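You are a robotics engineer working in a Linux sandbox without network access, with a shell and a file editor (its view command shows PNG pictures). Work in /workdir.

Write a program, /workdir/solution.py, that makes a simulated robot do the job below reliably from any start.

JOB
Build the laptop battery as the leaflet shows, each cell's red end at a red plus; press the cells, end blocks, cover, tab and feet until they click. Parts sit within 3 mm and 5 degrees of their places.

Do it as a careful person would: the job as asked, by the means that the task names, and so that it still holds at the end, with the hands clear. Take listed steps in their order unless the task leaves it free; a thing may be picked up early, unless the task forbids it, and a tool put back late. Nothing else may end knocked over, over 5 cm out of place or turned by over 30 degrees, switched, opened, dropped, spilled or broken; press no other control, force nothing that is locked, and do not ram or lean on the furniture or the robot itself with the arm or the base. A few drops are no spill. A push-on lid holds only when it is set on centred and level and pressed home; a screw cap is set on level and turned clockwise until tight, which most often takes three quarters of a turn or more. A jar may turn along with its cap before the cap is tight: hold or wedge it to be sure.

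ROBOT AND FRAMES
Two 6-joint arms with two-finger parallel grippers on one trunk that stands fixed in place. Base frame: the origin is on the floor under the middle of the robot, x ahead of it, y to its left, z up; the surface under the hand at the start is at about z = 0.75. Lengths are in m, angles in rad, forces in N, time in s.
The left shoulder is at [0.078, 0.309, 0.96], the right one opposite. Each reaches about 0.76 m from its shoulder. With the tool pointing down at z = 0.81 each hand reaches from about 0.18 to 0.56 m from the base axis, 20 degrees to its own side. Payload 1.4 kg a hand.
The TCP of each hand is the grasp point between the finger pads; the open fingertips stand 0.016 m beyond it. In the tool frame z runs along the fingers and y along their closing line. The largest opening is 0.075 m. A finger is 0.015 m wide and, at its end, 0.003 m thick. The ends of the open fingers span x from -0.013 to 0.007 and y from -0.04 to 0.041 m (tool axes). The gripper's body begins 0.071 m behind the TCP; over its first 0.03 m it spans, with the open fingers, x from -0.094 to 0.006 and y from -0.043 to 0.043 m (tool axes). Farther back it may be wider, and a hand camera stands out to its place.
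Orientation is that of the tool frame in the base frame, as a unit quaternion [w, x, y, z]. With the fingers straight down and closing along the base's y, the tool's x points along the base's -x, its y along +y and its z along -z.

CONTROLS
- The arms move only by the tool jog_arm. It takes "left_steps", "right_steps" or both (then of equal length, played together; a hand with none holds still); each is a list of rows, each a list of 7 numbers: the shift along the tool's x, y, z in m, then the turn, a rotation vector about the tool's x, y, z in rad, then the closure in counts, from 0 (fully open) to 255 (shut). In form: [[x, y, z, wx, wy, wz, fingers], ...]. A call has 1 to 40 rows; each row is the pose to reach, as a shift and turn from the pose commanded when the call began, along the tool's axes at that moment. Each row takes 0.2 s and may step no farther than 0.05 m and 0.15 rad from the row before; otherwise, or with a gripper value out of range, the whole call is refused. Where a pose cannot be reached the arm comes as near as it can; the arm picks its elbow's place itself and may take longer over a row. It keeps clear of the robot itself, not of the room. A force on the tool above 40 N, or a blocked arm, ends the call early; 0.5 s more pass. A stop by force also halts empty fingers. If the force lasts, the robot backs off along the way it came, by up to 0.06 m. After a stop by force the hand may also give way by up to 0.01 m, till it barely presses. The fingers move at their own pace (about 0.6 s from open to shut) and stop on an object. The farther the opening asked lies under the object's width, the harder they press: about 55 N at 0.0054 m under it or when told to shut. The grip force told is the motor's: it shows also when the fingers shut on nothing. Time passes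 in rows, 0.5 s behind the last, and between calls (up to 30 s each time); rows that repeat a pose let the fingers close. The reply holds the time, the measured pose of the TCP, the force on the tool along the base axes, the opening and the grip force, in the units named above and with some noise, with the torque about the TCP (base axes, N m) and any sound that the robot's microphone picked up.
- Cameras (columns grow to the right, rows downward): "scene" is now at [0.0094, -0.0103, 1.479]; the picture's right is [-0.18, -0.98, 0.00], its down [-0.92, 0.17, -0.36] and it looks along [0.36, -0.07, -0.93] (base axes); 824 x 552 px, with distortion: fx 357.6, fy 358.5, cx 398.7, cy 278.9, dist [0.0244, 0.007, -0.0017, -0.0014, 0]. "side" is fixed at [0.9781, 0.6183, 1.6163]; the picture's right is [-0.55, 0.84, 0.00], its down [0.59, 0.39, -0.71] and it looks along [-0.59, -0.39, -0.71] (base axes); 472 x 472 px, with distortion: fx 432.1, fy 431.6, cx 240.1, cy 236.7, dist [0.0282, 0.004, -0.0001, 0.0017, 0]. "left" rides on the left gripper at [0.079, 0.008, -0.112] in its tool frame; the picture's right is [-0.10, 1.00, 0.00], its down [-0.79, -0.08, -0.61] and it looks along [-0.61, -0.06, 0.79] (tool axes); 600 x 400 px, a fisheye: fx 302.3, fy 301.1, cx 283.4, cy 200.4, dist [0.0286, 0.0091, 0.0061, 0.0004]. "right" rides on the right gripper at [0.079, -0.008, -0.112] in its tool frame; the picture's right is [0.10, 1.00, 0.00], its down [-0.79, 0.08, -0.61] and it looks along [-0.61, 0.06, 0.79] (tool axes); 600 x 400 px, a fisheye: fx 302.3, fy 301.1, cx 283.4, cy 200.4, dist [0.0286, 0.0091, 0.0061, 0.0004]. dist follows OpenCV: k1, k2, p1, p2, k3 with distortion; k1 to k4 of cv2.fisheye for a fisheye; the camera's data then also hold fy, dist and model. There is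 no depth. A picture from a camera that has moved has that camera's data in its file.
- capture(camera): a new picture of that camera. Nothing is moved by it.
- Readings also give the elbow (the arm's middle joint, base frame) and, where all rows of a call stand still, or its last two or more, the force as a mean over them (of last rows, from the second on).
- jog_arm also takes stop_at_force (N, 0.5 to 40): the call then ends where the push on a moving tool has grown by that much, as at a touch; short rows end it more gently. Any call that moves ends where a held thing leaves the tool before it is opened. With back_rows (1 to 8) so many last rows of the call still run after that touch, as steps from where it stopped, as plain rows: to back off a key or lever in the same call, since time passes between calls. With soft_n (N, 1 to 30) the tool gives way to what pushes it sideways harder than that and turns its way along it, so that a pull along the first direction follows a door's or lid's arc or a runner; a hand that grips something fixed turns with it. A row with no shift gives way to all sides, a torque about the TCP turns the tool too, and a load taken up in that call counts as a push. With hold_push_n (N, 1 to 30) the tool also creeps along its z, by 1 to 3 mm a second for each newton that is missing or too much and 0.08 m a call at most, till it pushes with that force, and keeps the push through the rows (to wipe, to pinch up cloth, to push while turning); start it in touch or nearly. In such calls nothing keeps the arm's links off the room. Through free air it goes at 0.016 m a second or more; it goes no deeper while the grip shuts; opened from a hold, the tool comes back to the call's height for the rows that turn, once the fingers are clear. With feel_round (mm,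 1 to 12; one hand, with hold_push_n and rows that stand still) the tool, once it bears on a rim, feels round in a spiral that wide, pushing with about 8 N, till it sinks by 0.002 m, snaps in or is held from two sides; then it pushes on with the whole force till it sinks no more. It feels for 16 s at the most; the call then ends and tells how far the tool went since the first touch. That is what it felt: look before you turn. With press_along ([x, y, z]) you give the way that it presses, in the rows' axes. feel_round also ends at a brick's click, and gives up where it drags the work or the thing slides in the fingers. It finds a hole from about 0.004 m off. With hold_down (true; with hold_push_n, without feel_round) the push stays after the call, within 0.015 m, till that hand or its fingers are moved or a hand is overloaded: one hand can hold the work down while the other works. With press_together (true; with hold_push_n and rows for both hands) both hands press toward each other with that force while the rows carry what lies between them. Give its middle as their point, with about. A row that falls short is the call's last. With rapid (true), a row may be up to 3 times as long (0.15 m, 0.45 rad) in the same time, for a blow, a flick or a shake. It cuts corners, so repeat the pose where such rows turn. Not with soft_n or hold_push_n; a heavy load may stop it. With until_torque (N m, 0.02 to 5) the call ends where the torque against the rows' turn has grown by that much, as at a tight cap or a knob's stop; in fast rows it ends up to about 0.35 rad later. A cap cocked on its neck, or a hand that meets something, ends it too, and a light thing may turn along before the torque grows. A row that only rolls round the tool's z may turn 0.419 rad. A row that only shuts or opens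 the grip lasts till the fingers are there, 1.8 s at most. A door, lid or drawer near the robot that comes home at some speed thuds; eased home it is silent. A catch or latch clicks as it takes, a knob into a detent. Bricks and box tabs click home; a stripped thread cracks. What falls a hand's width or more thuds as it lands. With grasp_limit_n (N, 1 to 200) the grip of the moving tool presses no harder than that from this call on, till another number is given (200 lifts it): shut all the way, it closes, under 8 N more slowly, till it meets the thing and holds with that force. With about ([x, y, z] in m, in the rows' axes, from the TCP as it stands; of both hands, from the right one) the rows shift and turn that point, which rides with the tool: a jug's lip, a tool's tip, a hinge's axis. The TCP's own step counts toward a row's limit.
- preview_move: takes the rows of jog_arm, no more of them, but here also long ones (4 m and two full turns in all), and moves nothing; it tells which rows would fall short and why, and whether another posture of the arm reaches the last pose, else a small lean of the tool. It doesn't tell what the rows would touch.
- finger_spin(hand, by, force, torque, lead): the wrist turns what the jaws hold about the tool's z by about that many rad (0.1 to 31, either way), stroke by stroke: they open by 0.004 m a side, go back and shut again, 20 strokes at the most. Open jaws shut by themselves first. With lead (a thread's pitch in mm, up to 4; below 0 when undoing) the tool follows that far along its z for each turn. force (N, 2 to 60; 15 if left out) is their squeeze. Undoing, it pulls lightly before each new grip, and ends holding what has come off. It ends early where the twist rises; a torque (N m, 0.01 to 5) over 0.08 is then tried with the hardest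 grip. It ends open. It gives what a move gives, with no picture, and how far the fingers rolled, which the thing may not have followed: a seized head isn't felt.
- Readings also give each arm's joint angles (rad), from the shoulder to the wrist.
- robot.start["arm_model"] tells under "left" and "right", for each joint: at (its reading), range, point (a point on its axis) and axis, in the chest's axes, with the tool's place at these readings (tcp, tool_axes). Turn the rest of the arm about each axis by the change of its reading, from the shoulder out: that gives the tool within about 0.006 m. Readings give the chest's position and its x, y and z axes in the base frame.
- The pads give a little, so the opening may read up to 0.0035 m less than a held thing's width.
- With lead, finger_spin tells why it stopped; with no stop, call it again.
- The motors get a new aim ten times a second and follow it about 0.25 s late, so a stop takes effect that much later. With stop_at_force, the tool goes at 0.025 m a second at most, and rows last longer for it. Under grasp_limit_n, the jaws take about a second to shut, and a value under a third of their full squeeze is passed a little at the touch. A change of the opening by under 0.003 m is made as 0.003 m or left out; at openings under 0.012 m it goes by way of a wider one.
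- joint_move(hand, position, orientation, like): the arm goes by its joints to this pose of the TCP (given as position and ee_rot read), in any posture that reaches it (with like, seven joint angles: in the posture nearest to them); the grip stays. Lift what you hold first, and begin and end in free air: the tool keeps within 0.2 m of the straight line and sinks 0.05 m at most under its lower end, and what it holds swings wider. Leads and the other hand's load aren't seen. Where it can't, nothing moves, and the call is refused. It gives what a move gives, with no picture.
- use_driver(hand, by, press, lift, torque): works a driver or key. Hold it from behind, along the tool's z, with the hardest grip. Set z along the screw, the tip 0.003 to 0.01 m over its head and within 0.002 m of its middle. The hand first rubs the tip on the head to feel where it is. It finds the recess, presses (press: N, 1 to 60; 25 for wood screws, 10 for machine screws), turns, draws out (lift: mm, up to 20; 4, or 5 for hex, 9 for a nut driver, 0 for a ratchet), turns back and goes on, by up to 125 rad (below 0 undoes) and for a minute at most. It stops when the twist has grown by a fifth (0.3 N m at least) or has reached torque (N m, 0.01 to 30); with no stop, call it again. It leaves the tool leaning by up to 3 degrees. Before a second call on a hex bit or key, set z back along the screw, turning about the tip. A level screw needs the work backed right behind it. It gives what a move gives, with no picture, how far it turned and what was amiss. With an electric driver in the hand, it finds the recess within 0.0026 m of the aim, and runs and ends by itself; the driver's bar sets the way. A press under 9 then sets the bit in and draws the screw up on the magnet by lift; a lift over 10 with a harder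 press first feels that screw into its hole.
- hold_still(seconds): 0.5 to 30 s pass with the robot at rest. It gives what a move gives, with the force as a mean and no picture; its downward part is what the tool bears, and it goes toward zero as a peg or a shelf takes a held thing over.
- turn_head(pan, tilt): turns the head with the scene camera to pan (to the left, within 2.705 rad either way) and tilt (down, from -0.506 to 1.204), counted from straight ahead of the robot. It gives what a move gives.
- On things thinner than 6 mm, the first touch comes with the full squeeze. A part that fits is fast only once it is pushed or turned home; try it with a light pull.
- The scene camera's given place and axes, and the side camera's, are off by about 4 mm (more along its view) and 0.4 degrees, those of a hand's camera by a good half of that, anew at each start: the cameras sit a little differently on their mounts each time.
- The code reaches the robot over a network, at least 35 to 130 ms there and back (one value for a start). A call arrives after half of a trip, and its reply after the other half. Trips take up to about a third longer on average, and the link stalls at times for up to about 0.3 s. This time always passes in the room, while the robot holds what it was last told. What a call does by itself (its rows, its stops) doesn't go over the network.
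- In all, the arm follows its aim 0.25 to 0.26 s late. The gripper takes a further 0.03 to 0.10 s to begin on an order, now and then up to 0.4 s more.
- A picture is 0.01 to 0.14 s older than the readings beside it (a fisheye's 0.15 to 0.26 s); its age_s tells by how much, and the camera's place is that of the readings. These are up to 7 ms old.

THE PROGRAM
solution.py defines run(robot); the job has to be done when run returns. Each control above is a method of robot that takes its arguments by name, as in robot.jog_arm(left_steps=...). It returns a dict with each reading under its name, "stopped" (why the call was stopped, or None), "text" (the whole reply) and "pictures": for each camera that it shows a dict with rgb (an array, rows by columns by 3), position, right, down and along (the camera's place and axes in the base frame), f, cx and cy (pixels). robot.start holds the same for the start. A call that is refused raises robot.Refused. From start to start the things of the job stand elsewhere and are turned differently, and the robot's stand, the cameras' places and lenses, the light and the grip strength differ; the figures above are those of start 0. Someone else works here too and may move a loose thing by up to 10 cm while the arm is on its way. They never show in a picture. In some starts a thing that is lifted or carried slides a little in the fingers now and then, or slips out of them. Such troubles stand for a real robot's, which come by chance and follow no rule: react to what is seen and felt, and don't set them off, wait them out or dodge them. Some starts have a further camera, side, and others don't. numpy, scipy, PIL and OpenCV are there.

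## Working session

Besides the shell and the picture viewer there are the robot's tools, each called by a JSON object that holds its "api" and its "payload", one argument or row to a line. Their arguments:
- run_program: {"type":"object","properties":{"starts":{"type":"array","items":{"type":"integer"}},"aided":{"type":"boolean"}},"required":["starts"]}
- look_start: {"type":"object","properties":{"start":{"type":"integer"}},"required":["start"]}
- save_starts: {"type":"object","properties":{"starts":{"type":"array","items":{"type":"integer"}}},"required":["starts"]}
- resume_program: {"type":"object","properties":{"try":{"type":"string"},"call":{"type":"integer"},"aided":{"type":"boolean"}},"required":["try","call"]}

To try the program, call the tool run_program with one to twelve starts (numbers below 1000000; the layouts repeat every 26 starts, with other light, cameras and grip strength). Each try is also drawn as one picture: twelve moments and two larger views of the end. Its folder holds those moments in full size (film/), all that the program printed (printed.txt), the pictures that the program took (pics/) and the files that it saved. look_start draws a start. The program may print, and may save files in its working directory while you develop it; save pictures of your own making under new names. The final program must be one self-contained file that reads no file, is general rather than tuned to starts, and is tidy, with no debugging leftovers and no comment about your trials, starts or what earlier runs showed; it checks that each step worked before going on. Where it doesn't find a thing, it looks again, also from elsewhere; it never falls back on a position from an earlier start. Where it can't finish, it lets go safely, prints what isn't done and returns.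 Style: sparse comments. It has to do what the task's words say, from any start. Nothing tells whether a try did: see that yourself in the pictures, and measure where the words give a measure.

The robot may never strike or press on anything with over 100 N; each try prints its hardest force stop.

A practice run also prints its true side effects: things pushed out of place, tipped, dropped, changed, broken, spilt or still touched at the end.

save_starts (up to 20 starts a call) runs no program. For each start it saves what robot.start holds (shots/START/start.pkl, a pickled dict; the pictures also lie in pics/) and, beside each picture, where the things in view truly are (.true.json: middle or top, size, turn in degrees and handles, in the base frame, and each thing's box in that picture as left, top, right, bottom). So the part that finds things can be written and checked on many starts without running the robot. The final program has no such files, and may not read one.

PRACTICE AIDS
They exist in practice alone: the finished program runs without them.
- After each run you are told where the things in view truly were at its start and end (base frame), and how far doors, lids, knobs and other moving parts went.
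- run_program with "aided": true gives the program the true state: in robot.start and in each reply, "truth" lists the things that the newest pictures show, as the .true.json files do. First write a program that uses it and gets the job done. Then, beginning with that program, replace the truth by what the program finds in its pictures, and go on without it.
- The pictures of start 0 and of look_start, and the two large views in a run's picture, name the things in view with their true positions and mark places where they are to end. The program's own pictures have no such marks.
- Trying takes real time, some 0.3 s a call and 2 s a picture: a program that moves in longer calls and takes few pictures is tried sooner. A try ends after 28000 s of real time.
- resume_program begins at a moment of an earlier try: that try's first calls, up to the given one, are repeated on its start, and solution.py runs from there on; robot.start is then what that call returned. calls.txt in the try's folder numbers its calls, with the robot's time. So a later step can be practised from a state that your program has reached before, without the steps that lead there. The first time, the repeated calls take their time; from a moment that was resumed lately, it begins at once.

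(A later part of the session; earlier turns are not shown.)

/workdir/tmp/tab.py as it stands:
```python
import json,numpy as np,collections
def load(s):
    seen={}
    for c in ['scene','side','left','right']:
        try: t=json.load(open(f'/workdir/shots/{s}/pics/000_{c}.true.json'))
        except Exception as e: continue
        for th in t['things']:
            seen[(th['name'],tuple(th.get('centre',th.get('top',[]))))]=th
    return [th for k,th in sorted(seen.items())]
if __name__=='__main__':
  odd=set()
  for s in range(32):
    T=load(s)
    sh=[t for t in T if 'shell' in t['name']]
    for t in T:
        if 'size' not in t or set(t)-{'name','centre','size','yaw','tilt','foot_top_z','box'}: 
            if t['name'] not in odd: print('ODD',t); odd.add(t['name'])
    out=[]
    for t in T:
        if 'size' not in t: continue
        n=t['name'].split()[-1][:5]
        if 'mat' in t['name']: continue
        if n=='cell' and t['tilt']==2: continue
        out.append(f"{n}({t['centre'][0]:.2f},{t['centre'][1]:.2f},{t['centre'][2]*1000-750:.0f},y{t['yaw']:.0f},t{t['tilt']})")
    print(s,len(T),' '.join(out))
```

View /workdir/start0/pics/000_scene.png

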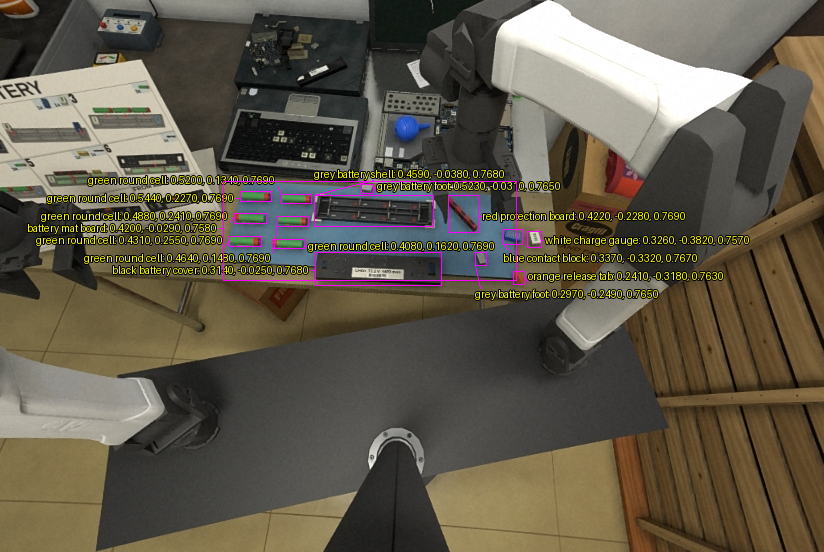

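```bash
cd /workdir && cat dev/truth.py dev/rd.py tmp/p1.py; ls dev runs; python3 dev/truth.py | cut -c1-420 | head -30
```

```text
import sys; sys.path+=['/workdir/tmp']
import numpy as np, json
from tab import load
from scipy.spatial.transform import Rotation
NAMES={'green round cell':'cell','blue contact block':'block','white charge gauge':'gauge','red protection board':'board','yellow thermal cutout':'cutout','black battery cover':'cover','orange release tab':'tab','grey battery foot':'foot','grey battery shell':'shell'}
def workframe(T):
    M=np.eye(4)
    for t in T:
        if t['name'] in('grey battery shell','battery mat board') and 'yaw' in t:
            M[:3,:3]=Rotation.from_euler('z',t['yaw'],degrees=True).as_matrix(); M[:3,3]=np.r_[np.array(t['centre'][:2])*1000,760]
            if 'mat' in t['name']: M[:3,3]+=M[:3,1]*40
            return M
def inwork(T,M):
    out=[]
    for t in T:
        if t['name'] in NAMES and 'centre' in t:
            c=np.linalg.inv(M)@np.r_[np.array(t['centre'])*1000,1]
            out.append((NAMES[t['name']],c[:3],(t.get('yaw',0)-np.degrees(np.arctan2(M[1,0],M[0,0]))+180)%360-180,t.get('tilt',0)))
    return out
if __name__=='__main__':
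  for s in range(26):
    T=load(s); M=workframe(T)
    if M is None: print(s,'?'); continue
    print(s,M[:2,3].round(),round(np.degrees(np.arctan2(M[1,0],M[0,0]))),' '.join(f"{n}({c[0]:.0f},{c[1]:.0f},{c[2]:.0f},y{y:.0f}{',T%d'%t if t>3 and n!='cell' else ''})" for n,c,y,t in inwork(T,M) if n!='shell' and not(n=='cell' and t==2 and abs((y+90)%180-90)<2) and not(n=='cover' and abs(c[0])+abs(c[1]+98)+abs(y)<4)))
import pickle,cv2,glob
def rundir(n):
    a,_,b=str(n).partition('.')
    return sorted(glob.glob(f'/workdir/runs/{int(a):03d}_start{b or "*"}'))[0]
def readlog(n,pics=True):
    out=[]
    with open(rundir(n)+'/log.pkl','rb') as f:
        while True:
            try: e=pickle.load(f)
            except Exception: break
            if isinstance(e[2],dict) and pics:
                for p in e[2]['pictures'].values(): p['rgb']=cv2.imdecode(p['rgb'],1)
            out.append(e)
    return out
exec(open('/workdir/dev/common.py').read())
class R0:
    def __init__(s,n): s.start=start(n)
def layout(s):
    out=[]
    for k,T,tl in trueparts(s):
        R=T[:3,:3]; xy=T[:2,3]
        if k is CELL: tl=0
        if tl>80 or (k is BOARD and tl>30): R=R@pose(turn=np.cross(np.eye(3)[np.argmin(k.size[:2])],EZ)*np.pi/2)[:3,:3]
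        g=np.stack(np.meshgrid(np.arange(-12,12,.5),np.arange(-12,12,.5)),-1).reshape(-1,2)+xy
        P=resting(k.size,np.tile(R,(len(g),1,1)),g,3<tl<80); P=P[norm(P[:,:3,3]-T[:3,3]).argmin()]
        b=Body(k.solids,P,None); b.kind=k; out.append(b)
    arms=[Arm(R0(s),side) for side in ('right','left')]
    for A in arms: A.calibration=Calibration(A.chain,FR[s][0])
    return out,arms
def leanof(T): return np.degrees(np.arccos(-T[2,2]))
if __name__=='__main__':
  print(len(HAND_POINTS))
  for s in eval(sys.argv[1]):
    parts,arms=layout(s); fixed=bench_solids()+CLUTTER+shell_solids(); o=''; t=time.time()
    for seat in SEATS:
        k=seat.kind; G=Grasps(k); best=(np.inf,)
        S=raised(seat.T,seat.proud or 3); tg=[S] if k in (CELL,COVER) else [S,S@turned(EZ,np.pi)]; cand=[p for p in parts if p.kind is k]
        if not cand: o+=f' ({k.name} unseen)'; continue
        why=[]
        for A in arms:
            ct,tt=G.rate(A,tg,{CELL:27,BOARD:12,CUTOUT:12}.get(k,0),0 if k in (BOARD,CUTOUT) else 8,fixed)
            for p in cand:
                src=[p.T]
                cs,_=G.rate(A,src,27,PICK_GAP,fixed,[q.kind.hull.moved(q.T) for q in parts]); c=cs.min(0)+ct.min(0)+G.costs; i=c.argmin(); why+=[(cs.min(),ct.min())]
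                if c[i]<best[0]: best=(c[i],p,A,leanof(tt[ct[:,i].argmin(),i]),cs.min(0)[i],ct.min(0)[i])
        if len(best)==1: o+=f' [{seat.name} NONE src{min(w[0] for w in why):.1f} seat{min(w[1] for w in why):.1f}]'; parts.remove(cand[0])
        else:
            parts.remove(best[1])
            if best[0]>2.5: o+=f' {seat.name}({best[2].side[0]} {best[0]:.1f}={best[4]:.1f}+{best[5]:.1f} L{best[3]:.0f})'
        fixed=fixed+moved(k.solids if k is COVER else [k.hull],seat.T)
    print(s,f'{time.time()-t:.0f}s',o,flush=True)
dev:
__pycache__
arm0.py
ba.py
base0.py
cam.py
common.py
crop.py
geo.py
logwrap.py
mont.py
rd.py
truth.py
x_base.py

runs:
003_start11
004_start4
005_start2
006_start28
007_start2
007_start5
008_start5
009_start5
010_start5
011_start5
012_start5
013_start7
014_start7
015_start7
016_start5
017_start31
017_start5
017_start57
018_start31
018_start5
018_start57
019_start14
019_start16
019_start19
019_start2
019_start22
019_start24
019_start4
019_start9
0 [459. -39.] -104 cover(22,-144,8,y1) block(314,-47,7,y-103) foot(243,-106,5,y16) foot(-23,60,5,y83) tab(324,-144,3,y127,T38) board(193,10,9,y-49) gauge(365,-46,-3,y9) cutout(287,84,-6,y-168,T90)
1 [479.   4.] -88 block(311,-57,7,y102) cell(-181,-130,9,y174) cell(-183,42,11,y-122) foot(-64,-164,-5,y-115) foot(187,-47,5,y-90) tab(367,-21,-5,y-100) board(292,33,9,y80) gauge(33,-164,-3,y-100) cutout(237,-135,9,y-165)
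2 [433.  62.] -89 block(241,75,4,y-129,T24) cell(-184,-61,9,y6) foot(178,-130,5,y84) foot(271,-61,5,y-50) tab(-8,-167,-3,y-155,T90) board(349,22,6,y157,T7) gauge(345,-94,0,y152,T90) cutout(253,-9,9,y-124)
3 [479.  35.] -82 cover(12,-126,8,y-172) block(372,-144,-3,y-100) cell(-194,42,9,y-159) foot(184,-138,5,y-5) foot(78,71,2,y-179,T35) tab(181,-98,5,y5) board(234,-36,9,y-4) gauge(348,-65,-3,y-102) cutout(259,-155,-1,y20)
4 ?
5 [447. -54.] -90 block(328,-146,5,y-107,T25) foot(147,-158,-5,y-92) foot(359,55,-5,y156) tab(208,-111,5,y-1) board(235,31,9,y2) gauge(340,-42,-3,y10) cutout(-16,-163,-6,y134,T90)
6 [571.  -8.] -85 block(224,-122,7,y80) cell(-170,-127,10,y109) cell(-342,66,6,y-116) foot(275,-137,5,y2) foot(233,-3,5,y-12) tab(346,-150,-5,y166) board(254,57,9,y21) gauge(332,-108,3,y-85,T24) cutout(176,-74,9,y-40)
7 [420. -73.] -95 block(342,-98,-3,y117) cell(-266,52,9,y176) foot(286,-129,5,y-170) foot(78,81,-5,y107) tab(212,-127,5,y29) board(351,30,-1,y105) gauge(133,-157,-3,y82) cutout(25,76,5,y-62,T27)
8 [521.  39.] -94 block(308,-137,7,y-96) cell(-273,-136,9,y-161) cell(-284,74,-1,y178) foot(231,-154,2,y164,T26) foot(226,-27,5,y-157) tab(17,-175,-5,y-174) board(256,53,9,y-20) gauge(378,-8,-3,y131) cutout(351,-128,-1,y-115)
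9 [546. -84.] -90 block(234,-50,7,y78) cell(-236,37,9,y94) foot(93,71,2,y-9,T32) foot(275,78,-5,y93) tab(279,-153,2,y-135,T33) board(137,-169,-1,y6) gauge(381,-47,-3,y2) cutout(335,-70,-6,y-102,T90)
10 [472.   5.] -87 block(352,-26,-3,y-21) cell(-294,47,10,y-43) foot(167,9,5,y15) foot(149,83,-5,y-170) tab(-12,-168,-5,y-168) board(352,-133,-1,y57) gauge(256,2,7,y-138) cutout(50,-167,-1,y-158)
11 ?
12 ?
13 [ 523. -215.] -104 cover(82,-120,8,y167) block(376,-9,-3,y-134) cell(-279,-75,9,y13) cell(-358,50,-1,y-111) foot(372,-130,-5,y87) foot(47,60,5,y107) tab(287,-105,5,y-86) board(336,-0,-1,y91) gauge(302,45,7,y98) cutout(291,-166,-1,y73)
14 [458.   0.] -91 block(344,-75,0,y21,T90) cell(-256,-139,9,y151) cell(-278,-67,11,y135) foot(179,-59,5,y-43) foot(201,-9,5,y-115) tab(380,-153,-5,y19) board(255,-157,-1,y175) gauge(134,80,0,y89,T90) cutout(94,-158,-1,y32)
15 [527. 111.] -77 block(285,-99,7,y6) foot(102,-169,-5,y-6) foot(312,-144,5,y-180) tab(237,-137,5,y-1) board(253,0,9,y177) gauge(359,-55,-3,y-114) cutout(69,75,-6,y4,T90)
16 [414. -56.] -102 block(124,62,7,y-115) cell(-265,-138,9,y87) cell(-274,-75,9,y16) cell(-194,-15,9,y-163) cell(-197,51,9,y-152) foot(353,-85,-5,y-5) foot(180,85,-2,y-128,T90) tab(370,-147,-5,y25) board(207,-36,9,y157) gauge(205,-97,7,y-9) cutout(210,77,5,y-127,T26)
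17 [474.  14.] -87 block(227,-117,7,y115) cell(-279,45,9,y-165) foot(361,-72,-5,y-4) foot(360,-22,-5,y140) tab(350,-140,-5,y63) board(261,-2,9,y102) gauge(175,78,2,y100,T31) cutout(55,55,9,y-55)
18 ?
19 ?
20 [462.   4.] -83 block(277,68,6,y-145,T28) cell(-292,-131,9,y35) cell(-272,-73,9,y-176) cell(-315,38,9,y64) foot(54,-166,-5,y156) foot(76,61,5,y62) tab(200,-127,5,y43) board(369,9,-1,y-68) gauge(185,-83,7,y-74) cutout(302,-170,-1,y-46)
21 [ 551. -127.] -93 block(345,-158,-3,y154) cell(-308,-135,9,y174) cell(-194,37,9,y-158) cell(-309,43,9,y50) foot(205,-138,5,y-91) foot(355,-18,-5,y-64) tab(243,-146,3,y115,T42) board(264,39,9,y132) gauge(49,-160,2,y4,T21) cutout(157,-154,5,y-89,T27)
22 [ 542. -113.] -99 block(371,1,-3,y16) cell(-261,-65,9,y-12) foot(372,-148,-5,y-67) foot(371,-77,-5,y170) tab(176,-155,1,y-46,T26) board(-21,71,0,y-1,T35) gauge(316,76,3,y-175,T25) cutout(237,-125,9,y82)
23 ?
24 [459. -42.] -89 block(272,-49,7,y164) cell(-268,53,9,y-16) foot(-8,77,1,y-3,T26) foot(366,133,-5,y-144) tab(218,-124,5,y-126) board(172,51,9,y-1) gauge(128,-157,3,y50,T21) cutout(364,-102,-1,y-52)
25 [416. -68.] -102 block(183,-34,7,y72) foot(311,-129,5,y89) foot(-15,-168,-5,y136) tab(59,-161,-3,y-20,T90) board(100,83,-1,y-178) gauge(206,60,7,y-35) cutout(167,-144,9,y12)
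```

```bash
cd /workdir && cat dev/x_base.py; cat tmp/f4.py; cat runs/018_start5/printed.txt | cut -c1-260 | head -70
```

```text
np.set_printoptions(suppress=True,precision=2,linewidth=200)
NAMES={'green round cell':CELL,'blue contact block':BLOCK,'white charge gauge':GAUGE,'red protection board':BOARD,'yellow thermal cutout':CUTOUT,'black battery cover':COVER,'orange release tab':TAB,'grey battery foot':FOOT}
DOWN=turned(EZ,np.pi/2)@turned(EY,np.pi)
def fmt(T): return np.r_[T[:3,3],Rotation.from_matrix(T[:3,:3]).as_euler('xyz',degrees=True)]
def sd(s): return s/[1,1,1,DEG,DEG,DEG]
class X:
    def __init__(s,robot):
        s.robot=robot; s.L=Arm(robot,'left'); s.R=Arm(robot,'right'); T=robot.start['truth']
        sh=[t for t in T if 'mat board' in t['name']][0]
        s.M=pose(np.r_[np.array(sh['centre'][:2])*1000,760],EZ*sh['yaw']*DEG)@pose((0,40,0)); s.yaw=sh['yaw']
        s.bench=Body(bench_solids(),np.eye(4),np.zeros((6,6))); s.shell=Body(shell_solids(),np.eye(4),spread(np.array([.5,.5,0]),np.array([0,0,.2])))
        s.parts=[]
        for t in T:
            if t['name'] in NAMES:
                b=Body(NAMES[t['name']].solids,inv(s.M)@pose(np.array(t['centre'])*1000,EZ*t['yaw']*DEG),spread(np.array([2,2,.5]),np.array([.5,.5,2]))); b.kind=NAMES[t['name']]; b.held=None
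                if b.kind is COVER: b.T[2,3]=COVER_HEIGHT/2
                s.parts.append(b)
        for A in (s.L,s.R):
            A.calibration=Calibration(A.chain,s.M); A.park=A.chain.inverse(pose((200,-430*A.chain.sign,960))@turned(EY,np.pi)); A.swing(A.park)
    def truth(s,A,kind,near):
        out=[]
        for t in A.reply['truth']:
            if NAMES.get(t['name']) is kind:
                c=apply(inv(s.M),np.array(t['centre'])*1000); out.append((norm(c-near),c.round(1).tolist(),t['yaw']-s.yaw,t['tilt'],t['foot_top_z']))
        return min(out)[1:] if out else None
    def others(s,b):
        return [x for o in [s.bench,s.shell]+s.parts if o is not b for x in o.solids]+clutter_solids()
    def look(s,A,part=None,tag=''):
        v=A.picture(); out=[]
        for p in s.parts:
            if p.held is not None: p.T=A.tool@p.held
        T0=A.tool
        s.shell.cov=s.shell.cov+spread(np.array([.3,.3,0]),np.array([0,0,.1]))
        for b in (s.bench,s.shell):
            f=A.register(v,b,s.others(b),spacing=4); out.append((round(f.score,2),f.count))
        if part is not None and part.held is None:
            part.cov=part.cov+spread(np.array([1,1,.1]),np.array([.2,.2,1.5]))
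            f=A.register(v,part,s.others(part),spacing=2); out.append((round(f.score,2),f.count))
        elif part is not None:
            Rm=np.kron(np.eye(2),A.tool[:3,:3])
            f=align(v,part.model,A.tool@part.held,Rm@spread(np.array([.8,.4,.4]),np.array([.5,1.5,.5]))@Rm.T,s.others(part),2)
            part.T=f.T; part.held=inv(A.tool)@f.T; out.append((round(f.score,2),f.count))
        print(_LOG.n,'look',tag,' '.join(f'{a}/{b}' for a,b in out),'corr',sd(offset(A.tool,T0)),'part',part and fmt(inv(s.shell.T)@part.T),flush=True)
        return v
    def calibrate(s,A):
        g=A.chain.sign
        for k,(x,y,z,yaw,lean) in enumerate(((190*g,-70,75,10*g,-10),(170*g,-40,55,60*g,0),(110*g,-30,55,-20*g,10))):
            A.go(pose((x,y,z),EZ*yaw*DEG)@DOWN@turned(EY,-lean*DEG))
            if k==0:
                A.mount,sc=A.fit_mount(A.picture()); print('mount',sc)
            s.look(A,tag='cal')
        print(A.calibration.x*1000,A.trim*1000)
    def heading(s,A,T):
        q=A.joints_for(T); d=np.sign(q-A.joints_for(raised(T,10))); d[1]=1; return d
    def pick(s,A,p,G,w):
        A.opening=min(w+16,75)
        A.go(raised(A.tool,max(0,60-A.tool[2,3])),rest=0)
        A.go(raised(p.T@G,35)); s.look(A,p,'over')
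        A.go(raised(p.T@G,10),4); s.look(A,p,'near')
        A.go(p.T@G,2); print('grasp err',sd(offset(A.tool,p.T@G)))
        A.grip(0,grasp_limit_n=25); A.send([A.command]*2); s.look(A,p,'closed')
        p.held=inv(A.tool)@p.T; print('width',A.width,'held',sd(offset(p.held,inv(G))))
        A.go(raised(A.tool,45),20)
    def hover(s,A,p,S,tol=.4,n=4):
        A.go(raised(s.shell.T@S,20)@inv(p.held)); s.look(A,p,'above')
        for k in range(n):
            T=s.shell.T@S@inv(p.held); A.settle(T,s.heading(A,T)); s.look(A,p,'settle')
            e=sd(offset(p.T,s.shell.T@S)); print('   err',e)
            if np.abs(e[:2]).max()<tol: break
    def push(s,A,forces):
        q0=A.q.copy(); J=A.chain.jacobian(q0); tip=lever(np.zeros(3),A.chain.forward(q0)[:3,2]*FINGER_TIP)@J; A.heard.clear(); T0=A.tool
        for F in forces:
            tau=-tip[2]/1000*F; c=q0+tau/STIFFNESS+A.lead(q0,np.array([0,1.,0,0,0,0]))
            A.send(list(np.linspace(A.command,c,4)[1:])); print('   push',F,A.force,sd(offset(A.tool,T0)),'tipz',round(apply(A.tool,(0,0,FINGER_TIP))[2],1),A.heard)
            if A.heard: break
        A.send(list(np.linspace(A.command,A.q,3)[1:]))
    def press(s,A,p,top,forces=(4,8,12,16,20,25,30)):
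        R=A.tool[:3,:3]; T=pose(top,R)@pose((0,0,-FINGER_TIP))
        A.go(raised(T,20),10,rest=0); A.grip(0); s.look(A,p,'released'); print('   truth',s.truth(A,p.kind,p.T[:3,3]))
        A.go(raised(T,2),3); s.push(A,forces); A.opening=40; A.go(raised(T,25),10); p.cov=p.cov+spread(1.5,3); s.look(A,p,'pressed'); A.grip(40); print('   truth',s.truth(A,p.kind,p.T[:3,3]))
    def put(s,A,p,S,rim,w,drop=1):
        s.hover(A,p,raised(S,rim+drop))
        A.heard.clear(); A.grip(w+8); p.held=None; print('   released',A.heard); p.T=raised(S,1.5); p.cov=spread(2,5)
    def ok(s,A,T):
        q=A.calibration.rough_joints(T); return np.all((q>JOINT_LOW+[0,.1,.3,.12,.1,.1])&(q<JOINT_HIGH-.1))
    def grasp(s,A,p,S,tipz,yaws,flips=(0,180),leans=(0,-10,10,20,30,35),dx=0):
        for lean in leans:
            for yaw in yaws:
                for f in flips:
                    G=pose((dx,0,tipz))@turned(EZ,yaw*DEG)@DOWN@turned(EY,-lean*DEG)@pose((0,0,-FINGER_TIP)); S2=S@turned(EZ,f*DEG)
                    if all(s.ok(A,raised(T@G,h)) for T in (p.T,S2) for h in (0,45)): print('grasp',p.kind.name,lean,yaw,f); return G,S2
__name__='x'; exec(open('/workdir/tmp/f1.py').read())
B=bench_solids()+CLUTTER; ims=[]
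for s in (2,14,16,22,24,9,19,4):
    V=[e for e in loadviews(f'19.{s}') if e[0] in KINDS_BY and e[0] not in('cell','cover')]; tp=trueparts(s)
    for (tag,v,T0),(t2,v2,_) in zip(V[::2],V[1::2]):
        k=KINDS_BY[tag]; chs=[Chart(v),Chart(v2)]
        for ch in chs: ch.leave_out(STATIC+[kk.hull.moved(T) for kk,T,_ in tp if norm(T[:2,3]-T0[:2,3])>15])
        H=[]
        for f in ways_to_lie(k,chs,T0[:3,3]):
            e=[align(w,[k.hull],f.T,spread(np.array([1,1,.3]),np.array([1.5,1.5,3])),B,2,False) for w in (v,v2)]
            d,dy,tilt,tl,dz=err(k,f.T,tp); tilt=min(tilt,180-tilt)
            H.append((abs(tilt-tl)<11 and abs(dy)<15,f.score,f.score/f.count,e[0].score,e[1].score,f.T))
        g=[h for h in H if h[0]]; b=[h for h in H if not h[0]]; key=lambda h:h[1]
        G=max(g,key=key) if g else None; W=max(b,key=key) if b else None
        if G is None or (W and (G[1]<1.25*W[1])):
            print(s,tag,tl,G and np.array(G[1:5]),np.array(W[1:5]))
        if G is None or (W and key(G)<1.15*key(W)):
            for w in (v,v2): ims+=[closeup(w,T0[:3,3],27,tag=f'{s} {tl}'),closeup(w,T0[:3,3],27,solids=[k.hull.moved(max(H,key=key)[5])])]
sheet(ims,cols=8)
/workdir/runs/018_start5
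variant 2 1799015470.6162827
mount 0.33153549321618664
5 look cal 0.56/470 0.67/377 corr [ 0.79  2.38  3.38  1.07  0.47 -0.38] part None
7 look cal 0.63/302 0.63/258 corr [ 0.85 -0.92 -0.56 -0.17 -0.14  0.24] part None
9 look cal 0.68/133 0.78/1072 corr [-0.24 -0.59 -0.24 -0.01 -0.23 -0.07] part None
[[ 1675.91 -1188.71   627.92     3.84    -2.23    -0.52]
 [   -0.99    -4.59    -2.02    -5.36    -5.72     2.27]
 [    0.       0.76     0.51     9.62     2.95     0.  ]
 [    2.       0.       0.       1.39     0.27     2.56]
 [  136.52    39.22  -101.41    -0.63    -2.27    -0.14]
 [    0.52     0.08     0.14     0.32     0.4      0.91]
 [   92.12    34.55    -2.31     0.15    -0.11     0.05]] [[ 0.    0.    0.    0.    0.    0.  ]
 [-1.    0.82 -1.12  0.   -1.53 -0.11]
 [ 0.   -2.59 -4.97  0.79  0.    0.26]]
grasp foot 10 90 0
12 look over 0.53/236 0.0/0 0.49/84 corr [-3.33  1.62  0.16  0.06  0.39  0.01] part [359.51  56.73  -5.33  -0.03  -0.42 155.86]
14 look near 0.55/237 0.0/0 0.37/95 corr [-0.31 -0.29  0.05 -0.03  0.05  0.1 ] part [358.75  56.58  -5.37   0.    -0.31 156.56]
grasp err [-0.48 -0.89 -0.75 -0.28  0.27 -0.26]
18 look closed 0.59/235 0.0/0 0.33/46 corr [-0.13  0.12 -0.14  0.07  0.04 -0.02] part [358.69  56.91  -5.27  -0.01   0.01 156.01]
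width 25.4 held [-0.28  0.94 -2.04 -0.18 -0.52  0.81]
23 look cover 0.52/239 0.74/663 0.85/398 corr [ 0.93  1.33 -1.57  0.2  -0.25  0.13] part [  0.24 -98.18   6.89   0.05   0.06  -0.  ]
24 look held 0.55/241 0.74/662 0.39/71 corr [ 0.04 -0.04 -0.04  0.06 -0.04  0.03] part [-80.38 -94.88  39.25   0.4   -1.22  -0.06]
27 look cover 0.52/226 0.74/717 0.84/502 corr [-0.63  0.31  1.04  0.22  0.08  0.21] part [  0.3  -98.07   6.95   0.2    0.02  -0.02]
28 look held 0.52/233 0.74/714 0.53/68 corr [-0.05 -0.02  0.09  0.05 -0.    0.05] part [-79.48 -99.13  21.46   0.1   -0.77   0.2 ]
at 4 [ 2.44 -1.05  0.41 -0.1  -0.79  0.24]
   push 8 [-0.6 -0.7  9.3] [ 0.12 -0.88 -0.9  -0.04 -0.24  0.23] []
   push 14 [ 0.9  0.6 17. ] [ 0.21 -1.55 -1.34 -0.2  -0.24  0.25] []
   push 19 [-1.9 -2.4 21.3] [ 0.34 -1.93 -2.41 -0.36 -0.41  0.28] []
   push 23 [-1.1 -1.8 25.5] [ 1.43 -3.66 -4.04 -0.66 -0.94  0.38] []
36 look cover 0.56/220 0.76/722 0.86/494 corr [ 0.18  0.07 -0.23  0.01 -0.02 -0.11] part [  0.48 -98.28   7.04   0.34  -0.    -0.  ]
37 look held 0.56/228 0.76/730 0.47/72 corr [-0.03  0.04  0.01  0.03 -0.01 -0.01] part [-77.26 -99.79  21.27  -0.07  -0.97  -0.09]
at 3 [ 4.57 -1.45  0.16 -0.41 -0.97 -0.07]
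   push 8 [0.8 0.2 9.9] [-0.17 -1.1  -1.08 -0.2  -0.09  0.17] []
   push 14 [-2.7 -2.  15.6] [-0.05 -1.48 -2.07 -0.32 -0.23  0.31] []
   push 19 [ 1.4  0.7 20.6] [ 0.13 -2.37 -2.52 -0.41 -0.34  0.27] []
   push 23 [-0.9 -0.3 24.9] [ 2.04 -3.54 -4.45 -0.65 -0.65  0.34] []
45 look cover 0.54/213 0.75/718 0.85/497 corr [ 0.12  0.12  0.22 -0.    0.02 -0.13] part [  0.45 -98.31   7.07   0.45  -0.06  -0.03]
46 look held 0.56/222 0.76/718 0.52/71 corr [-0.02  0.04  0.06  0.01  0.   -0.02] part [ -79.54 -100.26   21.21    0.13   -1.65   -0.03]
at 2.3 [ 2.33 -1.89  0.15 -0.31 -1.6   0.01]
   push 8 [-4.4 -4.6 10.5] [ 0.4  -0.87 -0.81 -0.21 -0.14  0.03] []
   push 14 [-1.  -0.8 15.2] [ 0.81 -1.15 -1.68 -0.29 -0.24  0.08] []
   push 19 [-0.4  0.  21.6] [ 0.62 -2.02 -2.5  -0.33 -0.38  0.2 ] []
   push 23 [-0.3  0.  25.6] [ 2.14 -3.8  -4.49 -0.63 -0.65  0.24] []
54 look cover 0.51/214 0.75/707 0.87/500 corr [-0.06  0.25  0.3   0.09  0.    0.14] part [  0.45 -98.4    7.07   0.52  -0.05  -0.11]
55 look held 0.53/229 0.76/708 0.54/70 corr [ 0.01  0.01  0.06  0.02 -0.    0.03] part [-79.92 -99.85  21.33   0.43  -0.91   0.25]
at 1.6 [ 1.93 -1.48  0.26 -0.08 -0.86  0.36]
   push 8 [ 0.6  0.3 10. ] [ 0.07 -1.14 -0.65 -0.11 -0.14  0.16] []
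   push 14 [-0.3 -1.7 15.7] [ 0.69 -1.76 -1.71 -0.31 -0.22  0.15] []
   push 19 [-0.6 -1.5 22.1] [ 0.61 -2.52 -2.32 -0.44 -0.51  0.25] []
   push 23 [ 1.   1.2 26.1] [ 2.21 -4.25 -3.92 -0.74 -0.83  0.27] []
63 look cover 0.52/222 0.75/709 0.86/501 corr [ 0.03  0.07  0.38  0.05 -0.04 -0.08] part [  1.4  -98.98   7.14   0.48   0.05  -0.02]
64 look held 0.54/219 0.76/706 0.53/63 corr [ 0.05  0.14 -0.46  0.01 -0.01  0.03] part [ -81.21 -100.11   20.72    0.48   -0.88    0.09]
at 1 [-0.23 -0.84 -0.57  0.01 -0.93  0.15]
   push 8 [-1.9 -2.2  9.7] [ 0.06 -1.18 -1.68 -0.07 -0.23  0.14] []
   push 14 [-0.4 -0.4 15.5] [ 0.44 -1.55 -2.4  -0.16 -0.34  0.13] []
   push 19 [-0.3 -0.3 20.6] [ 0.84 -2.11 -3.22 -0.25 -0.45  0.27] []
   push 23 [-0.8  0.3 25.6] [ 2.76 -3.99 -5.1  -0.5  -0.92  0.32] []
72 look cover 0.53/218 0.76/703 0.87/513 corr [-0.01  0.4   0.07  0.04  0.04  0.02] part [  1.48 -99.24   7.14   0.52  -0.02  -0.1 ]
73 look held 0.52/217 0.76/707 0.53/62 corr [ 0.01  0.14 -0.04  0.02  0.01  0.  ] part [ -79.59 -101.48   21.15    0.24   -0.4    -0.02]
at 0 [ 1.28 -2.24 -0.03 -0.28 -0.38  0.09]
   push 8 [-0.7 -0.3  9.8] [ 0.24 -0.17 -1.59  0.04 -0.13  0.13] []
   push 14 [ 1.3  1.  16.6] [ 0.64 -0.73 -2.91 -0.1  -0.28  0.15] []
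   push 19 [-1.7 -1.2 21.6] [ 0.94 -1.73 -3.71 -0.26 -0.48  0.23] []
   push 23 [-1.  -0.6 24.1] [ 2.66 -3.18 -5.46 -0.59 -0.99  0.24] []
81 look cover 0.51/212 0.75/699 0.85/514 corr [-0.67 -0.07  1.25  0.04  0.06  0.02] part [  2.89 -99.93   7.03   0.6   -0.11   0.11]
82 look held 0.48/217 0.76/711 0.48/69 corr [ 0.55 -0.16 -1.01 -0.08 -0.07  0.03] part [ -79.76 -101.77   21.04    0.23   -0.73   -0.12]
at 0 [-0.54 -1.09  0.09 -0.37 -0.62 -0.23]
   push 8 [-1.  -0.2  8.5] [ 0.21 -1.07 -1.5  -0.11 -0.14  0.09] []
   push 14 [ 1.4  1.1 16.6] [ 0.91 -1.27 -2.46 -0.2  -0.26  0.06] []
```

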